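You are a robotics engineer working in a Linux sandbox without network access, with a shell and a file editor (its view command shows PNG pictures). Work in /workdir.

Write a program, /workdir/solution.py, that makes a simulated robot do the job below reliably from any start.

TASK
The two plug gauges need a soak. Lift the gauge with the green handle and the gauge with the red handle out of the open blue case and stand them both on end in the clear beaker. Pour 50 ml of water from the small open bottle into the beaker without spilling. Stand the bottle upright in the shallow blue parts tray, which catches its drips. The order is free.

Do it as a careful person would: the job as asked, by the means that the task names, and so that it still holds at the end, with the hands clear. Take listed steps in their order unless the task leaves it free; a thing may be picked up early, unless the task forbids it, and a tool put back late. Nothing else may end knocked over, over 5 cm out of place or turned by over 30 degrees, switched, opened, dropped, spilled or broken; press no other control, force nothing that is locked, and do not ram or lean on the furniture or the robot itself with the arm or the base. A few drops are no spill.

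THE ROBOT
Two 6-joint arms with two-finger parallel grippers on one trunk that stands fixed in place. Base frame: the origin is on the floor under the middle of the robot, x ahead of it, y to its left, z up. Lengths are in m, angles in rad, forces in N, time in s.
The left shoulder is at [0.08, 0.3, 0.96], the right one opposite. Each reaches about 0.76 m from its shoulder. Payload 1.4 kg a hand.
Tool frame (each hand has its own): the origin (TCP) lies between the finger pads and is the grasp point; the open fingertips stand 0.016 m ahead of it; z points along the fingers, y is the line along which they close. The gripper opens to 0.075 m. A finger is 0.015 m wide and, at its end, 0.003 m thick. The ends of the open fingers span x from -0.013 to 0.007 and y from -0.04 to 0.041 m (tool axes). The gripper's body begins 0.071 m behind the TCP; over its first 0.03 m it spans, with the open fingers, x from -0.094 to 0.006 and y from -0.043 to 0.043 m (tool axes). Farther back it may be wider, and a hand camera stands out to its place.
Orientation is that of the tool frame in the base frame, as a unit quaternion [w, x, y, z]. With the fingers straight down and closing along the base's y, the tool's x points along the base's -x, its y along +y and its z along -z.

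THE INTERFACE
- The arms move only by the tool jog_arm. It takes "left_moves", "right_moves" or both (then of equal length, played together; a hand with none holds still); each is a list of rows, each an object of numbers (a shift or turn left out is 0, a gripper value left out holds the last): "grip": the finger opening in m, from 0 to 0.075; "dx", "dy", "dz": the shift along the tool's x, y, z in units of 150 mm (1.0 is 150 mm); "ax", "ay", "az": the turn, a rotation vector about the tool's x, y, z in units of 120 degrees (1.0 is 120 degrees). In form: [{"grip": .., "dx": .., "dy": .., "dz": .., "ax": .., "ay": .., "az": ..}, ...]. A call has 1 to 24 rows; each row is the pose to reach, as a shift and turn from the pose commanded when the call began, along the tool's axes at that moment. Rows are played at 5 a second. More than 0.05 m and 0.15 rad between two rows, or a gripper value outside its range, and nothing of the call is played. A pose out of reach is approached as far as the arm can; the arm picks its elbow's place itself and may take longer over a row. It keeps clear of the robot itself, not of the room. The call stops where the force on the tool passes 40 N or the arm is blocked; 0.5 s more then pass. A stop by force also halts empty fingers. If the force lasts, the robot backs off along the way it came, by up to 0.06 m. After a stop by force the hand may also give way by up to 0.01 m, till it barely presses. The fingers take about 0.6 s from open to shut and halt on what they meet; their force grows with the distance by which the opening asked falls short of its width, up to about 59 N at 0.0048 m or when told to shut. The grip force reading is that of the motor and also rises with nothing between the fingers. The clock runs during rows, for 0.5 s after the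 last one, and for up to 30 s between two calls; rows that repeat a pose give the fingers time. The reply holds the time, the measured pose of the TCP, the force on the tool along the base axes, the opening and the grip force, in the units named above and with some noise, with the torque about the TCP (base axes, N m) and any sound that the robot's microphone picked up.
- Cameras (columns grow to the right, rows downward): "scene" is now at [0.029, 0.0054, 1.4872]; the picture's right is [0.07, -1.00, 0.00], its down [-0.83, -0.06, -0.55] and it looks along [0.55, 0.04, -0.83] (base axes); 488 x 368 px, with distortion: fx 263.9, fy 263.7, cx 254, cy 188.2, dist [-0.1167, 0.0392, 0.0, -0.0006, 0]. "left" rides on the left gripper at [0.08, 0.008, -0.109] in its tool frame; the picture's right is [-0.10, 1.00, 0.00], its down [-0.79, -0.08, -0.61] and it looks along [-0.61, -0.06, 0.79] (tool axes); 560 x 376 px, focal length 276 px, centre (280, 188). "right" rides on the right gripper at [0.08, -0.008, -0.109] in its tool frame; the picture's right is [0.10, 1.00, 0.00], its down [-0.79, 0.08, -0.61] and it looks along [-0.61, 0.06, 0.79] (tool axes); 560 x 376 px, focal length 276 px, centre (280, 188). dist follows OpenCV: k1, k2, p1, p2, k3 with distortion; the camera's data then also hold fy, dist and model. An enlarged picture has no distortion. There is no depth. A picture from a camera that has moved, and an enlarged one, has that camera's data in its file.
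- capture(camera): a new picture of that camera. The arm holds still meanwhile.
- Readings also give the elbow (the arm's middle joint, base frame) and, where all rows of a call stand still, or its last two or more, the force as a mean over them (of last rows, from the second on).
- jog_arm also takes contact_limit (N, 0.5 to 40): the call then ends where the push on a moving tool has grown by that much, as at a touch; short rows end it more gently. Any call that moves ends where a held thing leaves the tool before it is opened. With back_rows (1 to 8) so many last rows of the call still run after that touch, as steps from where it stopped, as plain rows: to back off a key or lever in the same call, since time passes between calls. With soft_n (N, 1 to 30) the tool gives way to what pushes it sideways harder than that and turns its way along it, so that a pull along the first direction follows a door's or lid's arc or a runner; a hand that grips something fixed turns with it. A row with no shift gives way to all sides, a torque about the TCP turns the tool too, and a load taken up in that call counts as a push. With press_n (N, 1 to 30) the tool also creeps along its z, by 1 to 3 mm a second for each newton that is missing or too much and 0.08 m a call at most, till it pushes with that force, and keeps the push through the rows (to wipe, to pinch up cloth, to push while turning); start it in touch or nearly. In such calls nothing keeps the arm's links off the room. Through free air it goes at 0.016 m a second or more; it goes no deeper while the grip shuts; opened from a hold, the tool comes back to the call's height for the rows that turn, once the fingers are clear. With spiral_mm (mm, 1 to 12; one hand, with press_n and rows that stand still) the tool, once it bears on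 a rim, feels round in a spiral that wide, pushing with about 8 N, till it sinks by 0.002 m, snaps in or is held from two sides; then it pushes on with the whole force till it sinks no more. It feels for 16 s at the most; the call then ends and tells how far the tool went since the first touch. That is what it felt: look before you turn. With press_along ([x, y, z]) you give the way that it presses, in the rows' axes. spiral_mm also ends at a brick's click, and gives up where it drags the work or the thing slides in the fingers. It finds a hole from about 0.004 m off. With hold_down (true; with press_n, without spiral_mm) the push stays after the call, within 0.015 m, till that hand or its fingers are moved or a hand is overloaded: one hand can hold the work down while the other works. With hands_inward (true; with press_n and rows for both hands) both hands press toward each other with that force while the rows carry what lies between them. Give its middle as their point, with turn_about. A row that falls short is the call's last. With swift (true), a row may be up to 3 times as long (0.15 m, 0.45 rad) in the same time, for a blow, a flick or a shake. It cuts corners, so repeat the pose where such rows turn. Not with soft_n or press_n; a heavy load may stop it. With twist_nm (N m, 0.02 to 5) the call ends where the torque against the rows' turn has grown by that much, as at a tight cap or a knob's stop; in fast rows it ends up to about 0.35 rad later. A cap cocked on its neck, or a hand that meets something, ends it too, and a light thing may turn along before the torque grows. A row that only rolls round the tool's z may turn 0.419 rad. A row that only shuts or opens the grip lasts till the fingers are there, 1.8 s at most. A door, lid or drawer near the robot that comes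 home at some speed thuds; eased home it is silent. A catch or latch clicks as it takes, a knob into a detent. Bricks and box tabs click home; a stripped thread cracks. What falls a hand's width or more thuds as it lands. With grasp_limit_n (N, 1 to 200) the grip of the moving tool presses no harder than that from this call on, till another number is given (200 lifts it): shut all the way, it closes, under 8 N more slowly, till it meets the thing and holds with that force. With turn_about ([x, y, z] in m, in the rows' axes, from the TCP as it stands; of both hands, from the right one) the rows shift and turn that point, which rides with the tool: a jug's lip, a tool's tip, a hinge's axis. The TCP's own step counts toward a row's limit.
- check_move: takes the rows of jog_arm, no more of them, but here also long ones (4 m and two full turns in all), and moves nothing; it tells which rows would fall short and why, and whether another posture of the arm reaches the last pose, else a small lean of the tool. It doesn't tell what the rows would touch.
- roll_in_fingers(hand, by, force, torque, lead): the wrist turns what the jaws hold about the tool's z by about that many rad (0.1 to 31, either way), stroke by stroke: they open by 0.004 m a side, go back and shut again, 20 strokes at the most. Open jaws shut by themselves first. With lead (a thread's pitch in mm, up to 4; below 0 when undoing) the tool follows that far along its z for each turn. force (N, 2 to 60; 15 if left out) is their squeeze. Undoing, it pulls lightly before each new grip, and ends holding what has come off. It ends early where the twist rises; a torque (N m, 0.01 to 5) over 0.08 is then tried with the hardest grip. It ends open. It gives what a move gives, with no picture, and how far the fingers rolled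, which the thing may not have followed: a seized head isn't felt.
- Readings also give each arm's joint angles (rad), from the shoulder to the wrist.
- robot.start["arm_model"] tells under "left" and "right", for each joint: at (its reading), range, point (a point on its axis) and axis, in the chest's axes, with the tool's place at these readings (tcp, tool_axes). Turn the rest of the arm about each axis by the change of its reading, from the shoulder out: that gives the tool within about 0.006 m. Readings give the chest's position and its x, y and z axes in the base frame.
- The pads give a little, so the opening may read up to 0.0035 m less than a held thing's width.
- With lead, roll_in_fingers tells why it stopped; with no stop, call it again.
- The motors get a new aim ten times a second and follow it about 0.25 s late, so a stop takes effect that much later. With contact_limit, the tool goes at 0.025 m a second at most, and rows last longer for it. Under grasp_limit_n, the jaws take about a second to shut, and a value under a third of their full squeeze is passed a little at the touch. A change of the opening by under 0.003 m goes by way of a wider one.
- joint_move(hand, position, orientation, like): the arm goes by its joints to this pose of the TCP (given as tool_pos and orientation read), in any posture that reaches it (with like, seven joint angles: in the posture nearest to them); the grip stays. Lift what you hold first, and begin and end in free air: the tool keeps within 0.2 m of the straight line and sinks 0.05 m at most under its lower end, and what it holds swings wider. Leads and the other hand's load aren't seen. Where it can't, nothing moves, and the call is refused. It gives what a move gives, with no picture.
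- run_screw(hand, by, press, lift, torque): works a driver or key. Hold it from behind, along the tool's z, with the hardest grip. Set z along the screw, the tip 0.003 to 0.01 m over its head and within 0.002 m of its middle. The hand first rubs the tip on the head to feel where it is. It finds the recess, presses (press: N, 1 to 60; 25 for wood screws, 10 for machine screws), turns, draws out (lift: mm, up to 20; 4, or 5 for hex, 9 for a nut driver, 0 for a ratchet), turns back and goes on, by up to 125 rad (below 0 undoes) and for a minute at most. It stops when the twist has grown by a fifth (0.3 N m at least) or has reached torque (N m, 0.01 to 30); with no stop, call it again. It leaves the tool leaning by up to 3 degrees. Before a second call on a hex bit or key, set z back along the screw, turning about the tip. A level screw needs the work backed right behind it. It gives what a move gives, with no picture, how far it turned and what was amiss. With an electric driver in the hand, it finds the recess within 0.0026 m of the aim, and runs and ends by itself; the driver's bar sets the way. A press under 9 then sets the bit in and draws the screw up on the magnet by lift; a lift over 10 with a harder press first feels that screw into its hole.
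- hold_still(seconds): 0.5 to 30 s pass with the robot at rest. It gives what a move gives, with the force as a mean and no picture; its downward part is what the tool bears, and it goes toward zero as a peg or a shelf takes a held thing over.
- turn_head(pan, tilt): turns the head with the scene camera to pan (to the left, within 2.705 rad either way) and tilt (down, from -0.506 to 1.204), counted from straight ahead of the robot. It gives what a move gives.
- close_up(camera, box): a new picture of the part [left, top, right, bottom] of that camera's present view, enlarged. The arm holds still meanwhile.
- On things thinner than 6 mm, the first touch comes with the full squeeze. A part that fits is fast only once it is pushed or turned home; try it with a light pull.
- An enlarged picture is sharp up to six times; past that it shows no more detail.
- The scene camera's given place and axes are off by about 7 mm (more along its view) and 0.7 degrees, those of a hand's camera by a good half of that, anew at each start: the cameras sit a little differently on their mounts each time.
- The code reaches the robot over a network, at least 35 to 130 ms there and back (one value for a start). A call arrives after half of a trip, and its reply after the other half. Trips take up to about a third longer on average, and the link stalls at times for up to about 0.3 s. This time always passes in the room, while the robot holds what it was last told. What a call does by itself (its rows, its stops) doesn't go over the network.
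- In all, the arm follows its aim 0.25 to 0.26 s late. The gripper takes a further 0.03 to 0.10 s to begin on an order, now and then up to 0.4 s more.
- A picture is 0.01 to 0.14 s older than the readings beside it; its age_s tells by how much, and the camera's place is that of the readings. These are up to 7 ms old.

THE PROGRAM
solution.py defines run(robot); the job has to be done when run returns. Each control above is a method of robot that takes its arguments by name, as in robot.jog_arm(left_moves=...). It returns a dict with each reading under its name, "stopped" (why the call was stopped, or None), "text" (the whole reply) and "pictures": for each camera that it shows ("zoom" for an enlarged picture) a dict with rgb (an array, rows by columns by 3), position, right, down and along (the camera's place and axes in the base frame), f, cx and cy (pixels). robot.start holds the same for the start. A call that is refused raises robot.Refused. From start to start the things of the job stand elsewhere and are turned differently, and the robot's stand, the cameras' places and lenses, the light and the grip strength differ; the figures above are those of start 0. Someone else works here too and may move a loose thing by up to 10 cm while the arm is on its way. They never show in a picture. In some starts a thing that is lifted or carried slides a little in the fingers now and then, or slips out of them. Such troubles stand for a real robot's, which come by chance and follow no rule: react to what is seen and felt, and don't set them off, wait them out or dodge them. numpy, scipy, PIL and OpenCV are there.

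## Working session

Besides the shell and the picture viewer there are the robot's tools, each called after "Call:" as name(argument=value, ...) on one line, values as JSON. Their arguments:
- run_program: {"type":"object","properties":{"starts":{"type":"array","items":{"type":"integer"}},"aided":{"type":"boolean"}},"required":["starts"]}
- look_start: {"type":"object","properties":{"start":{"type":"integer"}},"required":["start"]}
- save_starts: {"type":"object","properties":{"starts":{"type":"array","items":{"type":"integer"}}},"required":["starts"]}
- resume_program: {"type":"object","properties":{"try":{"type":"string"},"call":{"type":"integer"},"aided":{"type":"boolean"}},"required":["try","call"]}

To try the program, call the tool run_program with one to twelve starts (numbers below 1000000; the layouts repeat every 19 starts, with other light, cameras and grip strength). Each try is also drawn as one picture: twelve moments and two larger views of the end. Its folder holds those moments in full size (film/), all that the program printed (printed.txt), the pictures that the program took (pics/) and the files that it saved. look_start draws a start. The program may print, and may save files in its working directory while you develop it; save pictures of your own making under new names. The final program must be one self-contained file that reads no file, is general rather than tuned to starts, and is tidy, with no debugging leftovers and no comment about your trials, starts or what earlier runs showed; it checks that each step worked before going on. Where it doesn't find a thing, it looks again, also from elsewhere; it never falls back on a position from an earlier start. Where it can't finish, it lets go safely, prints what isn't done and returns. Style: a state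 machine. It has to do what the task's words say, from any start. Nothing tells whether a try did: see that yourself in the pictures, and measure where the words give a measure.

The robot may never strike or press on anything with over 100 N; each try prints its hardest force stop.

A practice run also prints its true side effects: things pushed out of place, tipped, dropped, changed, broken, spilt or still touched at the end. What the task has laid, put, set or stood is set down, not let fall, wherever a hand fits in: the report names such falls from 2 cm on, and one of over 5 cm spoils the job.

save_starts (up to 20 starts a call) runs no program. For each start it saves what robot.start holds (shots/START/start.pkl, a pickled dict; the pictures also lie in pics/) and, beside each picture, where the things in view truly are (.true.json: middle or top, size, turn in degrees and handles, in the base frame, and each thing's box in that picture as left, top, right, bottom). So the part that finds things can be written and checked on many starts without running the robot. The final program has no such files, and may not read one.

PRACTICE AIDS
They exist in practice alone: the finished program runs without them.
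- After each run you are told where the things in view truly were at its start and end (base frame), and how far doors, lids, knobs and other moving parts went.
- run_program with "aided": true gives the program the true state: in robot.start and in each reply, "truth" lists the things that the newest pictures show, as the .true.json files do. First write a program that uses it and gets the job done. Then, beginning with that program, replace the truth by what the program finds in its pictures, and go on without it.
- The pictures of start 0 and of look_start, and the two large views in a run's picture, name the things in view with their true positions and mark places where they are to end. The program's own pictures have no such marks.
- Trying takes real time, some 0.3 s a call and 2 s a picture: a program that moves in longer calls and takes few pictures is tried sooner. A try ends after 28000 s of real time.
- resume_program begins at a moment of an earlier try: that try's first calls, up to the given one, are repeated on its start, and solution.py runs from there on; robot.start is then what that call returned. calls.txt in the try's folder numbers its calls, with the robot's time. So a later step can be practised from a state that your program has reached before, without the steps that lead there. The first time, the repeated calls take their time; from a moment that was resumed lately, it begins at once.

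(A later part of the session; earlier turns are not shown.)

```bash
cd /workdir && cat src/p5_job.py | head -420
```

```text
# ----------------------------------------------------------------------------------------------------------- the job

WANTED_ML, ML_TOLERANCE, ML_PER_DEGREE = 50, 4, 7
AIM_ML = WANTED_ML - 1  # a little water runs after the last reading
GAUGE_COLOURS = ("red", "green")
HEAD_POSES = [(0.15, 0.9), (-0.2, 0.8), (0.45, 1.0)]
BEAKER_HULL = np.r_[circle(0.05, -0.015), circle(0.05, 0.11)]
BOTTLE_HULL = corners((0.11, 0.11, 0.14)) + 0.07 * UP
OVER_BEAKER = np.r_[circle(0.04, 0.07), circle(0.04, 0.19)]
ROUND_MOUTH = np.r_[circle(0.06, 0.05), circle(0.06, 0.14)]
GAUGE_HULL = corners((0.16, 0.12, 0.02))
BENCH_PARTS = [corners((0.36, 0.4, 0.1), standing((0.5, y))) for y in (0.3, 0.0, -0.28)]
MOST_SETBACKS = 9

# A first look at the beaker in one place, against which later water levels are read.
Reference = namedtuple("Reference", "rim ring ml")


class Job:
    """The state machine. Each state is a method that returns the next state; a Setback leads to `recover`."""

    def __init__(self, robot):
        self.link = Link(robot)
        self.left, self.right = Arm(self.link, "left"), Arm(self.link, "right")
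        self.head, self.head_pose = Camera(self.link, "scene"), None
        self.layout, self.bare_view, self.alarms = Layout(), None, {}
        self.task, self.setbacks = "look round", Counter()
        self.ml, self.reference, self.dry_tilt, self.path = 0.0, None, 73, None
        self.held_bottle = self.bottle_home = None
        self.held_gauge = self.colour = self.gauge = self.neighbour = self.slant = None
        self.standing, self.feet, self.bare_close_ups = {}, {}, []
        self.error_at_beaker, self.stand, self.way_out, self.watch_places = NO_ERROR, None, [], []

    @property
    def eye(self):
        return self.head.wide.pose.p

    def run(self):
        state = self.get_ready
        while state is not None:
            try:
                state = state()
            except Setback as setback:
                print(f"Setback in '{self.task}': {setback}")
                self.setbacks[self.task] += 1
                state = self.recover if self.setbacks["look round"] < MOST_SETBACKS else self.finish

    # States that look round and choose.

    def get_ready(self):
        """Lift the hands, and learn from the fingertips how each hand's camera sits."""
        for arm, y in ((self.left, 0.3), (self.right, -0.3)):
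            way = [Pose(np.array([x, y, z]), pointing(0, 75)) for x, z in ((0.27, 1.0), (0.33, 1.06))]
            arm.move(*way[int(arm.pose.p[2] > 1):], grip=0.06)
            for _ in range(2):
                gaps, views = [], []
                for gap in (0.06, 0.02):
                    arm.set_gap(gap)
                    gaps.append(arm.gap)
                    views.append(arm.camera.look())
                seen = fit_fingertips(views, gaps, arm.pose)
                if seen is not None and np.linalg.norm(seen.p - arm.pose.p) < 0.015:
                    arm.camera.misfit -= relative(seen.p, arm.pose)
                    break
                arm.move(shifted(arm.goal, [0.04, -0.2 * y, 0.01]))
        return self.survey

    def survey(self):
        """With the hands out of the way, find the things and look into the beaker."""
        self.task, found = "look round", Layout()
        self.park(self.left, self.right)
        for camera, view in self.views():
            lacking = self.find_things(camera, view, found)
            if not lacking:
                break
        if lacking:
            raise Setback("not found: " + ", ".join(lacking))
        self.layout = found
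        self.park(self.left, self.right)
        self.inspect_beaker()
        self.setbacks["look round"] = 0
        return self.choose

    def choose(self):
        """Take up the first part of the job that is still to do."""
        todo = [task for task in self.unfinished() if self.setbacks[task] < MOST_SETBACKS]
        if not todo:
            return self.finish
        self.task = todo[0]
        if "gauge" not in self.task:
            if self.held_bottle is None:
                return self.grip_bottle
            return self.tip_bottle if self.task == "pour" else self.stand_bottle
        if self.held_bottle is not None:
            return self.put_bottle_back
        if self.held_gauge is not None:
            by_end = abs(placed([-HANDLE_LENGTH / 2, 0, 0], self.held_gauge)[0]) < 0.014
            return self.post_watch if by_end and self.colour in self.task else self.lay_gauge
        self.colour = next(colour for colour in GAUGE_COLOURS if colour in self.task)
        return self.seek_gauge

    def recover(self):
        """After a setback, stop any pouring, see what the hands still hold and look round afresh."""
        self.task = "look round"
        if self.path is not None:
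            self.right_bottle()
        self.leave_beaker()
        self.link.wait(0.5)
        if self.left.gap < LEAST_GAP:
            self.held_bottle = None
        if self.right.gap < LEAST_GAP:
            self.held_gauge = None
        if self.held_bottle is not None and self.left.gap < LEAST_BOTTLE_GAP:
            return self.put_bottle_back
        return self.survey

    def finish(self):
        """Set down what is still held, clear the hands and tell how things stand."""
        self.task = "let go"
        steps = [(self.held_bottle is not None, self.put_bottle_back), (self.held_gauge is not None, self.lay_gauge),
                 (True, lambda: self.let_go(self.left)), (True, lambda: self.let_go(self.right))]
        for needed, step in steps:
            try:
                if needed:
                    step()
            except Setback as setback:
                print(f"Setback in '{self.task}': {setback}")
        undone = self.unfinished()
        print(f"{self.ml:.0f} ml are in the beaker.", f"Not done: {', '.join(undone)}." if undone else "The job is done.")

    # States of the bottle.

    def grip_bottle(self):
        arm = self.left
        arm.error = NO_ERROR
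        plan = plan_bottle_grip(arm, self.layout)
        if plan is None:
            raise Setback("no way to the bottle is clear")
        high, near, grip = plan
        arm.travel(high, self.layout.obstacles(), grip=WIDE_OPEN)
        self.glance()
        if fit_near_bottle(arm.camera.look(), self.layout.bottle, 0.05) is None:
            raise Setback("the bottle is not where it was")
        bottle, way = self.layout.bottle, np.zeros(3)
        for _ in range(3):
            arm.move(shifted(near, way))
            arm.settle()
            bottle = fit_near_bottle(arm.camera.look(), bottle, 0.04)
            if bottle is None:
                raise Setback("the bottle is not where it was")
            last, way = way, placed(GRIP_HEIGHT * UP, bottle) - placed(GRIP_HEIGHT * UP, self.layout.bottle)
            if np.linalg.norm(way - last) < 0.008:
                break
        arm.move(shifted(grip, way), step=0.012)
        arm.squeeze(35)
        if not LEAST_BOTTLE_GAP < arm.gap < 0.052:
            arm.set_gap(WIDE_OPEN)
            raise Setback("the fingers missed the bottle")
        self.held_bottle, self.bottle_home = seen_from(grip, self.layout.bottle), standing(self.layout.bottle.p + way).p
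        self.layout.bottle = None
        arm.move(shifted(arm.goal, 0.04 * UP), step=0.012)
        self.check_bottle()
        self.lift_bottle()
        return self.choose

    def tip_bottle(self):
        """Bring the bottle's lip over the beaker, tipped nearly as far as where water comes."""
        arm = self.left
        path = plan_pour(arm, self.layout, self.held_bottle, self.eye)
        if path is None:
            raise Setback("no way to pour is clear")
        arm.move(path.at(0))
        self.glance()
        self.check_bottle()
        self.path = path.holding(self.held_bottle)
        arm.move(*self.path.between(0, 55), swing=0.07)
        arm.settle()
        if self.ml < 5:
            guess = spot_near_beaker(arm.camera.look(), self.layout.beaker, FOOT_RING, 0.008, 11)
            fit = fit_near_foot(arm.camera.close_up(placed(circle(0.045), guess)), guess)
            self.correct_left(fit)
        self.check_bottle()
        self.path = path.holding(self.held_bottle)
        arm.move(*self.path.between(55, self.dry_tilt), swing=0.04)
        arm.settle()
        self.glance()
        return self.pour

    def pour(self):
        """Tip the bottle farther little by little, and read the level each time the water has come to rest."""
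        hull, tilt = placed(BEAKER_HULL, self.layout.beaker), self.dry_tilt
        start_ml, start_ring = self.ml, self.ring_place(self.head.close_up(hull))
        while self.ml < AIM_ML - 1.5:
            if tilt > 103:
                raise Setback("no more water comes")
            if self.check_bottle():
                self.path = self.path.holding(self.held_bottle)
            tilt += float(np.clip(0.65 * (AIM_ML - self.ml) / ML_PER_DEGREE, 0.3, 2))
            self.dry_tilt = max(tilt - 6, self.dry_tilt)
            self.left.move(self.path.at(tilt))
            readings = []
            for pause in (2.5, 1.5, 0.5, 0.5, 0.5, 0.5):
                self.link.wait(pause)
                view = self.head.close_up(hull)
                readings.append(start_ml + self.ml_between(view, start_ring, self.ring_place(view)))
                self.ml = float(np.median(readings[-4:]))
                if self.ml < 2 or len(readings) > 2 and (max(readings) < 28 or min(readings) > WANTED_ML):
                    break
        return self.right_bottle

    def right_bottle(self):
        """Tip the bottle back the way it came."""
        path, self.path = self.path, None
        tilt = angle_between(self.left.goal.R @ path.held.R[:, 2], UP)
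        self.left.move(*path.between(tilt, 0), swing=0.07)
        return self.survey

    def stand_bottle(self):
        self.carry_bottle(self.layout.tray.p + TRAY_FLOOR * UP)
        self.release_bottle(0.05)
        return self.survey

    def put_bottle_back(self):
        """Set the bottle down where it was taken from, for instance because it has slid to its neck."""
        arm = self.left
        self.sight_bottle(np.arange(0, 0.061, 0.012))
        if flat_distance(composed(arm.pose, self.held_bottle).p, self.bottle_home) > 0.02:
            self.carry_bottle(self.bottle_home)
        self.release_bottle(CARRY_Z - BENCH_Z + 0.04)
        return self.survey

    # States of the gauges.

    def seek_gauge(self):
        for camera, view in self.views(placed(corners(CASE_SIZE, CASE_BOX), self.layout.case)):
            self.gauge = self.find_lying_gauge(camera, view, self.colour)
            if self.gauge is not None:
                others = [colour for colour in GAUGE_COLOURS if colour != self.colour and colour not in self.standing]
                self.neighbour = self.find_lying_gauge(camera, view, others[0]) if others else None
                self.slant = plan_slant(self.right, self.layout, self.standing.values(), self.eye)
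                return self.grip_gauge
        raise Setback(f"the {self.colour} gauge is not to be seen")

    def grip_gauge(self):
        """Grip the lying gauge by the end of its handle, or else by its middle to lay it down where that can be done."""
        arm, gauge = self.right, self.gauge
        arm.error = NO_ERROR
        at_end = plan_pick(arm, self.layout, gauge, end_styles(self.slant), self.neighbour)
        wariness = 0.0007 * min(self.setbacks[self.task], 4)
        pick = at_end or plan_pick(arm, self.layout, gauge, MIDDLE_STYLES, self.neighbour, -0.003, wariness)
        if pick is None:
            raise Setback("no way to the gauge is clear")
        style, height, gap = pick
        hover = shifted(gauge_grip(self.layout, gauge, style), height * UP)
        if flat_distance(arm.pose.p, hover.p) > 0.1:
            arm.travel(plan_above(arm, self.layout, hover), self.layout.obstacles(), grip=SEARCH_GAP)
            self.glance()
            arm.move(hover)
        else:
            arm.travel(hover, self.layout.obstacles(), grip=SEARCH_GAP)
        for _ in range(3):
            arm.settle()
            seen = fit_near_gauge(arm.camera.look(), self.colour, gauge, 0.04)
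            if seen is None or angle_between(seen.R[:, 0], self.gauge.R[:, 0]) > 25:
                raise Setback("the gauge is not where it was")
            gauge = standing(seen.p, heading_of(seen.R[:, 0]), gauge.p[2])
            grip = gauge_grip(self.layout, gauge, style)
            arm.move(shifted(grip, height * UP))
            last, hover = hover, arm.goal
            if np.linalg.norm(hover.p - last.p) < 0.007:
                break
        arm.set_gap(gap)
        arm.move(shifted(grip, 0.012 * UP), step=0.012)
        if not arm.lower_till_touch(0.04):
            raise Setback("the fingertips met nothing")
        arm.squeeze(45)
        if not 0.0105 < arm.gap < 0.0165:
            if arm.gap > 0.002:
                arm.set_gap(gap)
            raise Setback("the fingers missed the gauge's handle")
        lying = standing(gauge.p, heading_of(gauge.R[:, 0]), self.layout.support_z(gauge.p) + 0.007)
        self.held_gauge = seen_from(grip, Pose(lying.p, lying.R @ turn_about([1, 0, 0], 90 + style.lean)))
        self.held_gauge.p[1] = 0
        self.feet[self.colour] = np.zeros(3)
        arm.move(hover, step=0.012)
        self.check_gauge()
        return self.post_watch if at_end else self.lay_gauge

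    def lay_gauge(self):
        """Lay the held gauge on free bench, turned so that the end of its handle can be gripped."""
        arm = self.right
        arm.error = NO_ERROR
        down = plan_gauge_lay(arm, self.layout, self.bare_view, self.held_gauge, self.slant)
        if down is None:
            raise Setback("no free place to lay the gauge down")
        self.take_gauge_to(Pose(standing(down.p, z=GAUGE_CARRY_Z).p, down.R))
        self.check_gauge()
        self.glance()
        arm.move(shifted(down, 0.015 * UP))
        if not arm.lower_till_touch(0.04):
            raise Setback("the gauge met nothing")
        arm.move(shifted(arm.goal, 0.003 * UP))
        lying = composed(arm.pose, self.held_gauge)
        arm.set_gap(PICK_GAP)
        self.held_gauge, self.gauge = None, standing(lying.p, heading_of(lying.R[:, 0]), BENCH_Z + HANDLE_FLATS / 2)
        arm.move(shifted(down, HOVER * UP), step=0.012)
        return self.grip_gauge if self.colour in self.task and not self.setbacks[self.task] else self.survey

    def post_watch(self):
        """Set the left hand's camera to watch the beaker's mouth: with the head, it will see the gauge in depth."""
        arm, beaker = self.left, self.layout.beaker
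        arm.error = NO_ERROR
        pose = plan_watch(arm, self.layout, self.eye, self.watch_places)
        if pose is None:
            raise Setback("no place to watch the beaker from")
        self.watch_places.append(pose.p)
        arm.travel(pose, self.layout.obstacles(), grip=WIDE_OPEN)
        arm.settle(0.005)
        self.glance()
        arm.camera.look()
        guess = spot_near_beaker(arm.camera.close_up(placed(ROUND_MOUTH, beaker)), beaker, RIM, 0.001, 8)
        self.correct_left(fit_near_rim(arm.camera.close_up(placed(circle(0.05, RIM[2]), guess)), guess))
        arm.camera.look()
        self.bare_close_ups = self.views_over_beaker()
        return self.carry_gauge

    def carry_gauge(self):
        arm = self.right
        arm.error = self.error_at_beaker
        plan = self.plan_stand(0.004)
        if plan is None:
            return self.grip_anew
        self.take_gauge_to(plan.high, turn_first=True)
        return self.aim_gauge

    def aim_gauge(self):
        """Bring the gauge exactly over its spot in the beaker."""
        arm = self.right
        for attempt in range(5):
            self.check_gauge()
            self.sight_gauge(0.015 if attempt else 0.04)
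            self.stand = self.plan_stand(0.002)
            if self.stand is None:
                return self.grip_anew
            high, pose = self.stand.high, arm.pose
            if flat_distance(high.p, pose.p) < 0.005 and angle_between(high.R[:, 2], pose.R[:, 2]) < 4:
                self.error_at_beaker = arm.error
                return self.stand_gauge
            arm.creep(shifted(high, 0.005 * UP), high)
        raise Setback("the gauge does not come to rest over its spot")

    def stand_gauge(self):
        """Lower the gauge to the beaker's floor, with another look on the way, and let it go."""
        arm, (_, high, middle, (*above, down)) = self.right, self.stand
        self.way_out = [above[0], middle, high]
        arm.creep(Pose((high.p + middle.p) / 2, middle.R), middle)
        if self.sight_gauge(0.012) > 0.007:
            raise Setback("the gauge is not where it should be")
        arm.creep(*above, down)
        self.feel_gauge()
        if arm.pose.p[2] - down.p[2] > 0.007:
            raise Setback("the gauge did not go down into the beaker")
        self.feet[self.colour] = placed(GAUGE_FOOT, composed(arm.pose, self.held_gauge)) - self.layout.beaker.p
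        arm.set_gap(RELEASE_GAP)
        self.held_gauge, self.watch_places = None, []
        self.link.wait(0.5)
        self.leave_beaker()
        return self.survey

    def grip_anew(self):
        print("The gauge sits badly in the fingers; it is laid down to be gripped anew.")
        self.setbacks[self.task] += 1
        return self.lay_gauge if self.setbacks[self.task] < MOST_SETBACKS else self.survey

    def plan_stand(self, reserve):
        return plan_gauge_stand(self.right, self.layout, self.held_gauge, self.standing.values(), self.eye, reserve)

    # Looking.

    def unfinished(self):
        tasks = ["pour"] if self.ml < WANTED_ML - ML_TOLERANCE else []
        if not self.layout.bottle_in_tray():
            tasks.append("stand the bottle")
        return tasks + [f"stand the {colour} gauge" for colour in GAUGE_COLOURS if colour not in self.standing]

    def views(self, *parts):
        """Ever more pictures of the bench: from the head, its parts enlarged, with the head turned, from free hands."""
        for pan, tilt in HEAD_POSES:
            if self.head_pose != (pan, tilt):
                self.link.call("turn_head", pan=pan, tilt=tilt)
                self.head_pose, self.reference = (pan, tilt), None
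            self.bare_view = self.head.look()
            yield self.head, self.head.wide
            for points in (*parts, *BENCH_PARTS) if (pan, tilt) == HEAD_POSES[0] else ():
                yield self.head, self.head.close_up(points)
        for arm, held, y in ((self.left, self.held_bottle, 0.2), (self.right, self.held_gauge, -0.2)):
            if held is None:
                place = np.array([0.28, y, 1.03])
                arm.travel(Pose(place, pointing(arm.bearing(place), 85)), self.layout.obstacles())
                yield arm.camera, arm.camera.look()
                self.park(arm)

    def find_things(self, camera, view, found):
        """Add what a view shows to a layout. Returns the names of the things that it still lacks."""
        def closer(guesses, hull, fit, least):
            fits = []
            for guess in guesses[:4]:
                fits.append(fit(camera.close_up(placed(hull, guess)), guess))
                if fits[-1].share > least + 0.2:
                    break
            return best_of(fits, least)

        found.case = found.case or find_case(view)
        found.tray = found.tray or found.case and find_tray(view, found.case)
        found.beaker = found.beaker or closer(spot_beakers(view), BEAKER_HULL, fit_rim, 0.48)
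        if self.held_bottle is None:
            found.bottle = found.bottle or closer(spot_bottles(view), BOTTLE_HULL, fit_standing_bottle, 0.33)
        return [name for name, pose in vars(found).items() if pose is None and not (name == "bottle" and self.held_bottle)]
```

```bash
cd /workdir && sed -n 420,610p src/p5_job.py
```

```text
        return [name for name, pose in vars(found).items() if pose is None and not (name == "bottle" and self.held_bottle)]

    def find_lying_gauge(self, camera, view, colour):
        screens = self.layout.obstacles("bench", "beaker", "tray")
        for guess in spot_gauges(view, colour):
            if flat_distance(guess.p, self.layout.beaker.p) > BEAKER_RADIUS:
                close, z = camera.close_up(placed(GAUGE_HULL, guess)), self.layout.support_z(guess.p) + HANDLE_FLATS / 2
                found = best_of((fit_lying_gauge(close, colour, standing(pose.p, heading_of(pose.R[:, 0]), z), screens)
                                 for pose in spot_gauges(close, colour)), 0.45)
                if found is not None:
                    return steel_first(close, found)
        return None

    def glance(self):
        """Make sure that none of the things in sight has been moved. An alarm that proved false is not raised again."""
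        view, bodies = self.head.look(), []
        for arm in (self.left, self.right):
            bodies += [*arm.limbs(arm.q), placed(gripper_points(arm.gap), arm.pose)]
        if self.held_bottle is not None:
            bodies.append(placed(BOTTLE, composed(self.left.pose, self.held_bottle)))
        if self.held_gauge is not None:
            bodies.append(placed(GAUGE, composed(self.right.pose, self.held_gauge)))
        hidden = ndimage.binary_dilation(view.mask(*bodies), iterations=4)
        for name, (points, play) in self.layout.marks().items():
            place = points.mean(axis=0)
            false_before = flat_distance(self.alarms.get((self.task, name), UP), place) < 0.003
            if not false_before and likeness(self.bare_view, view, view.mask(points), hidden, play) < 0.55:
                self.alarms[self.task, name] = place
                raise Setback(f"the {name} has been moved")

    def inspect_beaker(self):
        """See which gauges stand in the beaker, and read the water level as long as the pouring is not over."""
        beaker = self.layout.beaker
        view = self.head.close_up(placed(BEAKER_HULL, beaker))
        # A gauge that already stood there may now be mostly hidden by the other.
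        poses = {colour: find_standing_gauge(view, colour, beaker, foot, 0.1 if colour in self.standing else 0.45)
                 for colour, foot in self.feet.items()}
        self.standing = {colour: pose for colour, pose in poses.items() if pose is not None}
        if self.standing or self.held_bottle is None and "pour" not in self.unfinished():
            return
        if self.reference is None or flat_distance(self.reference.rim.p, beaker.p) > 0.004:
            rim = refit_rim(view, beaker).pose
            self.reference = Reference(rim, self.ring_place(view) - rim.p, self.ml)
        else:
            ring = self.ring_place(view) - refit_rim(view, self.reference.rim).pose.p
            ml = self.reference.ml + self.ml_between(view, self.reference.ring, ring)
            ml = (ml + self.ml) / 2 if abs(ml - self.ml) < ML_TOLERANCE else ml
            self.ml = ml if ml > ML_TOLERANCE else 0.0

    def ring_place(self, view):
        """Where the beaker's foot ring seems to lie; water shifts it."""
        beaker = self.layout.beaker
        fit = fit_foot_ring(view, shifted(beaker, self.ml * refraction(view, beaker)))
        if fit.share < 0.2 or flat_distance(fit.pose.p, beaker.p) > 0.01:
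            raise Setback("the beaker's foot does not show where it was")
        return fit.pose.p

    def ml_between(self, view, ring_before, ring):
        step = refraction(view, self.layout.beaker)
        return float((ring - ring_before) @ step / (step @ step))

    def correct_left(self, fit):
        """Correct the left arm's readings by where its camera sees the beaker."""
        arm, before = self.left, self.left.error
        arm.learn_error(fit.pose.p, fit.pose.R[:, 2], self.layout.beaker.p, UP)
        if fit.share < 0.35 or np.linalg.norm(arm.error.p - before.p) > 0.045:
            arm.error = before
            raise Setback("the hand's camera does not see the beaker where it was")

    def views_over_beaker(self):
        return [camera.close_up(placed(OVER_BEAKER, self.layout.beaker)) for camera in (self.head, self.left.camera)]

    def sight_gauge(self, within):
        """Correct the right arm's readings by where the head and the left hand see its gauge. Returns by how far."""
        self.glance()
        views, gauge = self.views_over_beaker(), composed(self.right.pose, self.held_gauge)
        fits = [spot_held_gauge(bare, view, self.colour, gauge, within) for bare, view in zip(self.bare_close_ups, views)]
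        joint, way, discord = cross_sights(views, [fit.pose for fit in fits])
        if min(fit.share for fit in fits) < 0.3 or discord > 0.006 or angle_between(way, gauge.R[:, 0]) > 12:
            raise Setback("the cameras do not both see the gauge over the beaker")
        self.right.learn_error(placed(GAUGE_JOINT, gauge), gauge.R[:, 0], joint, way)
        return np.linalg.norm(joint - placed(GAUGE_JOINT, gauge))

    def sight_bottle(self, slides=(0, 0.012)):
        """See how the bottle sits in the fingers, given how far down it may have slid. Returns whether it has slid."""
        arm, before = self.left, self.held_bottle
        fit = fit_held_bottle(arm.camera.look(), composed(arm.pose, before), slides)
        seen = seen_from(arm.pose, fit.pose)
        if fit.share < 0.35 or np.linalg.norm(seen.p - before.p) < 0.0035:
            return False
        self.held_bottle = seen
        return True

    def check_bottle(self):
        """Make sure that the fingers still hold the bottle's body. Returns whether it has slid."""
        if self.left.gap < LEAST_BOTTLE_GAP:
            raise Setback("the bottle slipped in the fingers")
        return self.sight_bottle()

    def feel_gauge(self):
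        if self.right.gap < LEAST_GAP:
            raise Setback("the gauge slipped out of the fingers")

    def check_gauge(self):
        """Make sure that the gauge is still held, and see how it sits in the fingers."""
        arm = self.right
        self.feel_gauge()
        fit = fit_held_gauge(arm.camera.look(), self.colour, composed(arm.pose, self.held_gauge))
        if fit.share > 0.35:
            self.held_gauge = seen_from(arm.pose, fit.pose)

    # Moves that several states share.

    def park(self, *arms):
        """Take hands out of the head camera's way, with what they hold."""
        for arm in arms:
            side = 1 if arm is self.left else -1
            goal = Pose(np.array([0.2, 0.48 * side, 1.03]), pointing(52 * side, 65))
            if arm is self.left and self.held_bottle is not None:
                self.lift_bottle()
                arm.move(bottle_at(self.held_bottle, np.array([0.44, 0.36, CARRY_Z]), 0))
            elif arm is self.right and self.held_gauge is not None:
                if arm.goal.p[1] > -0.37:
                    arm.error = NO_ERROR
                    self.take_gauge_to(Pose(np.array([0.5, -0.4, 1.0]), pointing(-12, 50)))
            elif np.linalg.norm(arm.goal.p - goal.p) > 0.03:
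                arm.rise(BENCH_Z + (0.18 if arm is self.left else 0.13))
                arm.error = NO_ERROR
                arm.travel(goal, self.layout.obstacles())

    def take_gauge_to(self, pose, turn_first=False):
        """Carry the held gauge low over the middle of the bench, where it stays within reach if it slips."""
        self.right.rise(GAUGE_CARRY_Z)
        self.right.travel(pose, self.layout.obstacles(), placed(GAUGE, self.held_gauge), turn_first=turn_first)

    def leave_beaker(self):
        """Take the right hand up out of the beaker, if it is in there."""
        way, self.way_out = [pose for pose in self.way_out if pose.p[2] > self.right.goal.p[2] + 0.004], []
        self.right.move(*way, step=0.008)

    def lift_bottle(self):
        """Bring the held bottle upright and up to where it clears everything."""
        arm = self.left
        bottle = composed(arm.goal, self.held_bottle)
        if bottle.p[2] < CARRY_Z - 0.01 or angle_between(bottle.R[:, 2], UP) > 5:
            arm.move(bottle_at(self.held_bottle, standing(bottle.p, z=CARRY_Z).p, heading_of(arm.goal.R[:, 2])))
            arm.settle(0.005)

    def carry_bottle(self, place):
        """Bring the held bottle to just over a place."""
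        arm = self.left
        heading = plan_bottle_stand(arm, self.layout, self.held_bottle, place, self.eye)
        if heading is None:
            raise Setback("no way to set the bottle down is clear")
        self.lift_bottle()
        for height in (CARRY_Z - place[2], 0.035):
            arm.move(bottle_at(self.held_bottle, place + height * UP, heading), step=0.02)
            arm.settle(0.004)
            self.sight_bottle(np.arange(0, 0.061, 0.012))
            self.glance()
        arm.move(bottle_at(self.held_bottle, place + 0.012 * UP, heading), step=0.01)

    def release_bottle(self, depth):
        """Feel down till the bottle stands, let it go and draw the hand back."""
        arm = self.left
        if not arm.lower_till_touch(depth):
            raise Setback("the bottle met nothing")
        self.glance()
        arm.set_gap(WIDE_OPEN)
        self.held_bottle, self.layout.bottle = None, standing(composed(arm.pose, self.held_bottle).p)
        arm.move(shifted(arm.goal, 0.02 * UP - 0.055 * level(heading_of(arm.goal.R[:, 2]))), step=0.012)

    def let_go(self, arm):
        """Park a hand; a thing that it still holds is first lowered onto whatever is below."""
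        if arm is self.left and self.held_bottle is not None or arm is self.right and self.held_gauge is not None:
            self.park(arm)
            arm.lower_till_touch(0.25, step=0.005)
            arm.set_gap(WIDE_OPEN)
            if arm is self.left:
                self.held_bottle = None
            else:
                self.held_gauge = None
            arm.move(shifted(arm.goal, 0.03 * UP - 0.06 * arm.goal.R[:, 2]), step=0.012)
        self.park(arm)


def run(robot):
    Job(robot).run()
```

Call:
run_program(starts=[1,3,6,7,15,16], aided=true)

```text
start 1: the program ran to its end; ended at 552 s after 401 calls; force stops 0; side effects: gauge case catch was changed; picture: runs/030_start1/film.png
truly, at the start (base frame, m): green plug gauge middle [0.541, -0.15, 0.89], turned 180.0 degrees; sample beaker middle [0.46, 0.067, 0.927], turned -81.0 degrees; red plug gauge middle [0.491, -0.15, 0.89], turned 180.0 degrees; small water bottle middle [0.579, 0.091, 0.95], turned -14.0 degrees; parts tray top [0.43, 0.208, 0.884], turned 173.0 degrees; blue parts tray middle [0.43, 0.208, 0.889], turned 173.0 degrees; water bottle cap middle [0.45, 0.45, 0.887], turned -180.0 degrees; gauge case catch middle [0.449, -0.128, 0.905], slid to 0.022 (shut 0.0, open 0.022); blue gauge case middle [0.519, -0.15, 0.894], turned -180.0 degrees; gauge case lid middle [0.606, -0.151, 0.971], turned to 105.0 degrees (shut 0.0, open 105.0); belt speed dial middle [0.545, 0.59, 0.946], turned to 0.0 degrees (shut -90.0, open 90.0)
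truly, at the end (base frame, m): green plug gauge middle [0.483, -0.34, 0.886], turned -25.0 degrees; sample beaker middle [0.46, 0.067, 0.927], turned -81.0 degrees; red plug gauge middle [0.509, -0.211, 0.902], turned -54.0 degrees; small water bottle middle [0.579, 0.091, 0.95], turned -14.0 degrees; parts tray top [0.43, 0.208, 0.884], turned 173.0 degrees; belt emergency stop middle [0.455, 0.59, 0.961], slid to 0.0 (shut 0.0, open 0.008); water bottle cap middle [0.45, 0.45, 0.887], turned -180.0 degrees; belt speed dial middle [0.545, 0.59, 0.946], turned to 0.0 degrees (shut -90.0, open 90.0); blue parts tray middle [0.43, 0.208, 0.889], turned 173.0 degrees; right lane switch middle [0.545, 0.685, 0.943], turned to 0.0 degrees (shut -45.0, open 45.0)
truly, parts that move: gauge case catch slides from 0 (shut) to 22 (open) mm: 22 at the start, 7.8 to 22 on the way, 7.8 at the end; gauge case lid turns from 0 (shut) to 105 (open) degrees: 105 at the start, 105 to 105 on the way, 105 at the end; belt speed dial turns from -90 (shut) to 90 (open) degrees: 0 at the start, 0 to 0 on the way, 0 at the end; belt emergency stop slides from 0 (shut) to 8 (open) mm: 0 at the start, 0 to 0 on the way, 0 at the end; right lane switch turns from -45 (shut) to 45 (open) degrees: 0 at the start, 0 to 0 on the way, 0 at the end
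Setback in 'stand the red gauge': the gauge is not where it was
Setback in 'stand the red gauge': the gauge is not where it was
Setback in 'stand the red gauge': the gauge is not where it was
Setback in 'stand the red gauge': the gauge is not where it was
Setback in 'stand the green gauge': the fingers missed the gauge's handle
50 ml are in the beaker. The job is done.

start 3: the program ran to its end; ended at 435 s after 317 calls; force stops 0; side effects: none; picture: runs/030_start3/film.png
truly, at the start (base frame, m): green plug gauge middle [0.491, -0.1, 0.89], turned 180.0 degrees; sample beaker middle [0.418, 0.053, 0.927], turned 96.0 degrees; red plug gauge middle [0.441, -0.1, 0.89], turned 180.0 degrees; small water bottle middle [0.49, 0.295, 0.95], turned 18.0 degrees; parts tray top [0.38, 0.24, 0.884], turned -90.0 degrees; blue parts tray middle [0.38, 0.24, 0.889], turned -90.0 degrees; water bottle cap middle [0.4, 0.5, 0.887], turned -180.0 degrees; gauge case catch middle [0.399, -0.078, 0.905], slid to 0.022 (shut 0.0, open 0.022)
truly, at the end (base frame, m): green plug gauge middle [0.492, -0.1, 0.89], turned 177.0 degrees; sample beaker middle [0.418, 0.053, 0.927], turned 96.0 degrees; red plug gauge middle [0.445, -0.269, 0.886], turned -111.0 degrees; small water bottle middle [0.49, 0.295, 0.95], turned 18.0 degrees; parts tray top [0.38, 0.24, 0.884], turned -90.0 degrees; water bottle cap middle [0.4, 0.5, 0.887], turned -180.0 degrees; belt emergency stop middle [0.405, 0.64, 0.961], slid to 0.0 (shut 0.0, open 0.008); blue parts tray middle [0.38, 0.24, 0.889], turned -90.0 degrees; belt speed dial middle [0.495, 0.64, 0.946], turned to 0.0 degrees (shut -90.0, open 90.0); right lane switch middle [0.495, 0.735, 0.943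], turned to 0.0 degrees (shut -45.0, open 45.0)
truly, parts that move: gauge case catch slides from 0 (shut) to 22 (open) mm: 22 at the start, 22 to 22 on the way, 22 at the end; gauge case lid turns from 0 (shut) to 105 (open) degrees: 105 at the start, 104.9 to 105 on the way, 105 at the end; belt emergency stop slides from 0 (shut) to 8 (open) mm: 0 at the start, 0 to 0 on the way, 0 at the end; belt speed dial turns from -90 (shut) to 90 (open) degrees: 0 at the start, 0 to 0 on the way, 0 at the end; right lane switch turns from -45 (shut) to 45 (open) degrees: 0 at the start, 0 to 0 on the way, 0 at the end
Setback in 'stand the red gauge': the gauge is not where it was
Setback in 'stand the red gauge': the fingers missed the gauge's handle
50 ml are in the beaker. The job is done.

start 6: the program ran to its end; ended at 490 s after 356 calls; force stops 0; side effects: none; picture: runs/030_start6/film.png
truly, at the start (base frame, m): green plug gauge middle [0.541, -0.15, 0.89], turned 180.0 degrees; sample beaker middle [0.464, -0.003, 0.927], turned 51.0 degrees; red plug gauge middle [0.491, -0.15, 0.89], turned 180.0 degrees; small water bottle middle [0.566, 0.224, 0.95], turned -175.0 degrees; parts tray top [0.423, 0.177, 0.884], turned 171.0 degrees; blue parts tray middle [0.423, 0.177, 0.889], turned 171.0 degrees; gauge case catch middle [0.449, -0.128, 0.905], slid to 0.022 (shut 0.0, open 0.022); blue gauge case middle [0.519, -0.15, 0.894], turned -180.0 degrees; belt emergency stop middle [0.455, 0.59, 0.961], slid to 0.0 (shut 0.0, open 0.008); gauge case lid middle [0.606, -0.151, 0.971], turned to 105.0 degrees (shut 0.0, open 105.0); belt speed dial middle [0.545, 0.59, 0.946], turned to 0.0 degrees (shut -90.0, open 90.0)
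truly, at the end (base frame, m): green plug gauge middle [0.557, -0.148, 0.89], turned -176.0 degrees; sample beaker middle [0.464, -0.003, 0.927], turned 51.0 degrees; red plug gauge middle [0.501, -0.324, 0.886], turned 73.0 degrees; small water bottle middle [0.566, 0.224, 0.95], turned -175.0 degrees; parts tray top [0.423, 0.177, 0.884], turned 171.0 degrees; belt emergency stop middle [0.455, 0.59, 0.961], slid to 0.0 (shut 0.0, open 0.008); water bottle cap middle [0.45, 0.45, 0.887], turned -180.0 degrees; belt speed dial middle [0.545, 0.59, 0.946], turned to 0.0 degrees (shut -90.0, open 90.0); blue parts tray middle [0.423, 0.177, 0.889], turned 171.0 degrees; right lane switch middle [0.545, 0.685, 0.943], turned to 0.0 degrees (shut -45.0, open 45.0)
truly, parts that move: gauge case catch slides from 0 (shut) to 22 (open) mm: 22 at the start, 22 to 22 on the way, 22 at the end; belt emergency stop slides from 0 (shut) to 8 (open) mm: 0 at the start, 0 to 0 on the way, 0 at the end; gauge case lid turns from 0 (shut) to 105 (open) degrees: 105 at the start, 105 to 105 on the way, 105 at the end; belt speed dial turns from -90 (shut) to 90 (open) degrees: 0 at the start, 0 to 0 on the way, 0 at the end; right lane switch turns from -45 (shut) to 45 (open) degrees: 0 at the start, 0 to 0 on the way, 0 at the end
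Setback in 'stand the red gauge': the fingers missed the gauge's handle
Setback in 'stand the red gauge': the fingers missed the gauge's handle
Setback in 'stand the red gauge': the gauge is not where it was
50 ml are in the beaker. The job is done.

start 7: the program ran to its end; ended at 580 s after 431 calls; force stops 0; side effects: none; picture: runs/030_start7/film.png
truly, at the start (base frame, m): green plug gauge middle [0.541, -0.15, 0.89], turned 180.0 degrees; sample beaker middle [0.514, 0.028, 0.927], turned -173.0 degrees; red plug gauge middle [0.491, -0.15, 0.89], turned 180.0 degrees; small water bottle middle [0.608, 0.267, 0.95], turned -166.0 degrees; parts tray top [0.435, 0.218, 0.884], turned 84.0 degrees; blue parts tray middle [0.435, 0.218, 0.889], turned 84.0 degrees; water bottle cap middle [0.45, 0.45, 0.887], turned -180.0 degrees; gauge case catch middle [0.449, -0.128, 0.905], slid to 0.022 (shut 0.0, open 0.022); blue gauge case middle [0.519, -0.15, 0.894], turned -180.0 degrees; gauge case lid middle [0.606, -0.151, 0.971], turned to 105.0 degrees (shut 0.0, open 105.0); belt speed dial middle [0.545, 0.59, 0.946], turned to 0.0 degrees (shut -90.0, open 90.0)
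truly, at the end (base frame, m): green plug gauge middle [0.541, -0.151, 0.89], turned 180.0 degrees; sample beaker middle [0.514, 0.028, 0.927], turned -173.0 degrees; red plug gauge middle [0.549, -0.346, 0.886], turned 161.0 degrees; small water bottle middle [0.608, 0.267, 0.95], turned -166.0 degrees; parts tray top [0.435, 0.218, 0.884], turned 84.0 degrees; belt emergency stop middle [0.455, 0.59, 0.961], slid to 0.0 (shut 0.0, open 0.008); water bottle cap middle [0.45, 0.45, 0.887], turned -180.0 degrees; belt speed dial middle [0.545, 0.59, 0.946], turned to 0.0 degrees (shut -90.0, open 90.0); blue parts tray middle [0.435, 0.218, 0.889], turned 84.0 degrees; right lane switch middle [0.545, 0.685, 0.943], turned to 0.0 degrees (shut -45.0, open 45.0); gauge case catch middle [0.449, -0.129, 0.905], slid to 0.022 (shut 0.0, open 0.022)
truly, parts that move: gauge case catch slides from 0 (shut) to 22 (open) mm: 22 at the start, 22 to 22 on the way, 22 at the end; gauge case lid turns from 0 (shut) to 105 (open) degrees: 105 at the start, 105 to 105 on the way, 105 at the end; belt speed dial turns from -90 (shut) to 90 (open) degrees: 0 at the start, 0 to 0 on the way, 0 at the end; right lane switch turns from -45 (shut) to 45 (open) degrees: 0 at the start, 0 to 0 on the way, 0 at the end; belt emergency stop slides from 0 (shut) to 8 (open) mm: 0 at the start, 0 to 0 on the way, 0 at the end
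Setback in 'stand the red gauge': the right arm stopped short: stopped in row 1 (right hand): the held thing left the tool; the commanded pose is now the measured one
Setback in 'stand the red gauge': the gauge is not where it was
Setback in 'stand the red gauge': the gauge is not where it was
Setback in 'stand the red gauge': the gauge is not where it was
Setback in 'stand the red gauge': the gauge is not where it was
Setback in 'stand the red gauge': the right arm stopped short: stopped in row 3 (right hand): the held thing left the tool; the commanded pose is now the measured one
Setback in 'stand the red gauge': the right arm stopped short: stopped in row 4 (right hand): the held thing left the tool; the commanded pose is now the measured one
50 ml are in the beaker. The job is done.

start 15: the program ran to its end; ended at 370 s after 303 calls; force stops 0; side effects: none; picture: runs/030_start15/film.png
truly, at the start (base frame, m): green plug gauge middle [0.491, -0.2, 0.89], turned 180.0 degrees; sample beaker middle [0.531, 0.013, 0.927], turned 104.0 degrees; red plug gauge middle [0.441, -0.2, 0.89], turned 180.0 degrees; small water bottle middle [0.493, 0.139, 0.95], turned 125.0 degrees; parts tray top [0.39, 0.275, 0.884], turned 3.0 degrees; blue parts tray middle [0.39, 0.275, 0.889], turned 3.0 degrees; water bottle cap middle [0.4, 0.4, 0.887], turned -180.0 degrees; belt emergency stop middle [0.405, 0.54, 0.961], slid to 0.0 (shut 0.0, open 0.008); belt speed dial middle [0.495, 0.54, 0.946], turned to 0.0 degrees (shut -90.0, open 90.0); gauge case catch middle [0.399, -0.178, 0.905], slid to 0.022 (shut 0.0, open 0.022); blue gauge case middle [0.469, -0.2, 0.894], turned -180.0 degrees; gauge case lid middle [0.556, -0.201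, 0.971], turned to 105.0 degrees (shut 0.0, open 105.0)
truly, at the end (base frame, m): green plug gauge middle [0.51, -0.197, 0.89], turned -174.0 degrees; sample beaker middle [0.531, 0.013, 0.927], turned 104.0 degrees; red plug gauge middle [0.426, -0.372, 0.886], turned -22.0 degrees; small water bottle middle [0.493, 0.139, 0.95], turned 125.0 degrees; parts tray top [0.39, 0.275, 0.884], turned 3.0 degrees; belt emergency stop middle [0.405, 0.54, 0.961], slid to 0.0 (shut 0.0, open 0.008); water bottle cap middle [0.4, 0.4, 0.887], turned -180.0 degrees; belt speed dial middle [0.495, 0.54, 0.946], turned to 0.0 degrees (shut -90.0, open 90.0); blue parts tray middle [0.39, 0.275, 0.889], turned 3.0 degrees; right lane switch middle [0.495, 0.635, 0.943], turned to 0.0 degrees (shut -45.0, open 45.0); left lane switch middle [0.495, 0.715, 0.943], turned to 0.0 degrees (shut -45.0, open 45.0); gauge case catch middle [0.417, -0.177, 0.905], slid to 0.022 (shut 0.0, open 0.022); blue gauge case middle [0.487, -0.198, 0.894], turned -179.0 degrees
truly, parts that move: belt emergency stop slides from 0 (shut) to 8 (open) mm: 0 at the start, 0 to 0 on the way, 0 at the end; belt speed dial turns from -90 (shut) to 90 (open) degrees: 0 at the start, 0 to 0 on the way, 0 at the end; gauge case catch slides from 0 (shut) to 22 (open) mm: 22 at the start, 22 to 22 on the way, 22 at the end; gauge case lid turns from 0 (shut) to 105 (open) degrees: 105 at the start, 105 to 105 on the way, 105 at the end; right lane switch turns from -45 (shut) to 45 (open) degrees: 0 at the start, 0 to 0 on the way, 0 at the end; left lane switch turns from -45 (shut) to 45 (open) degrees: 0 at the start, 0 to 0 on the way, 0 at the end
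50 ml are in the beaker. The job is done.

start 16: the program ran to its end; ended at 486 s after 370 calls; force stops 0; side effects: none; picture: runs/030_start16/film.png
truly, at the start (base frame, m): green plug gauge middle [0.541, -0.2, 0.89], turned 180.0 degrees; sample beaker middle [0.554, -0.009, 0.927], turned -134.0 degrees; red plug gauge middle [0.491, -0.2, 0.89], turned 180.0 degrees; small water bottle middle [0.569, 0.278, 0.95], turned -98.0 degrees; parts tray top [0.529, 0.147, 0.884], turned -11.0 degrees; gauge case catch middle [0.449, -0.178, 0.905], slid to 0.022 (shut 0.0, open 0.022); blue gauge case middle [0.519, -0.2, 0.894], turned -180.0 degrees; blue parts tray middle [0.529, 0.147, 0.889], turned -11.0 degrees; gauge case lid middle [0.606, -0.201, 0.971], turned to 105.0 degrees (shut 0.0, open 105.0); right lane switch middle [0.545, 0.635, 0.943], turned to 0.0 degrees (shut -45.0, open 45.0)
truly, at the end (base frame, m): green plug gauge middle [0.42, -0.039, 0.886], turned -97.0 degrees; sample beaker middle [0.554, -0.009, 0.927], turned -134.0 degrees; red plug gauge middle [0.558, -0.285, 0.914], turned -21.0 degrees; small water bottle middle [0.569, 0.278, 0.95], turned -98.0 degrees; parts tray top [0.529, 0.147, 0.884], turned -11.0 degrees; belt emergency stop middle [0.455, 0.54, 0.961], slid to 0.0 (shut 0.0, open 0.008); water bottle cap middle [0.45, 0.4, 0.887], turned -180.0 degrees; belt speed dial middle [0.545, 0.54, 0.946], turned to 0.0 degrees (shut -90.0, open 90.0); right lane switch middle [0.545, 0.635, 0.943], turned to 0.0 degrees (shut -45.0, open 45.0); left lane switch middle [0.545, 0.715, 0.943], turned to 0.0 degrees (shut -45.0, open 45.0); gauge case catch middle [0.457, -0.18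, 0.905], slid to 0.022 (shut 0.0, open 0.022)
truly, parts that move: gauge case catch slides from 0 (shut) to 22 (open) mm: 22 at the start, 22 to 22 on the way, 22 at the end; gauge case lid turns from 0 (shut) to 105 (open) degrees: 105 at the start, 105 to 105 on the way, 105 at the end; right lane switch turns from -45 (shut) to 45 (open) degrees: 0 at the start, 0 to 0 on the way, 0 at the end; belt emergency stop slides from 0 (shut) to 8 (open) mm: 0 at the start, 0 to 0 on the way, 0 at the end; belt speed dial turns from -90 (shut) to 90 (open) degrees: 0 at the start, 0 to 0 on the way, 0 at the end; left lane switch turns from -45 (shut) to 45 (open) degrees: 0 at the start, 0 to 0 on the way, 0 at the end
Setback in 'stand the red gauge': the gauge is not where it was
Setback in 'stand the red gauge': the gauge is not where it was
Setback in 'stand the red gauge': the gauge is not where it was
Setback in 'stand the red gauge': the gauge is not where it was
50 ml are in the beaker. The job is done.
```

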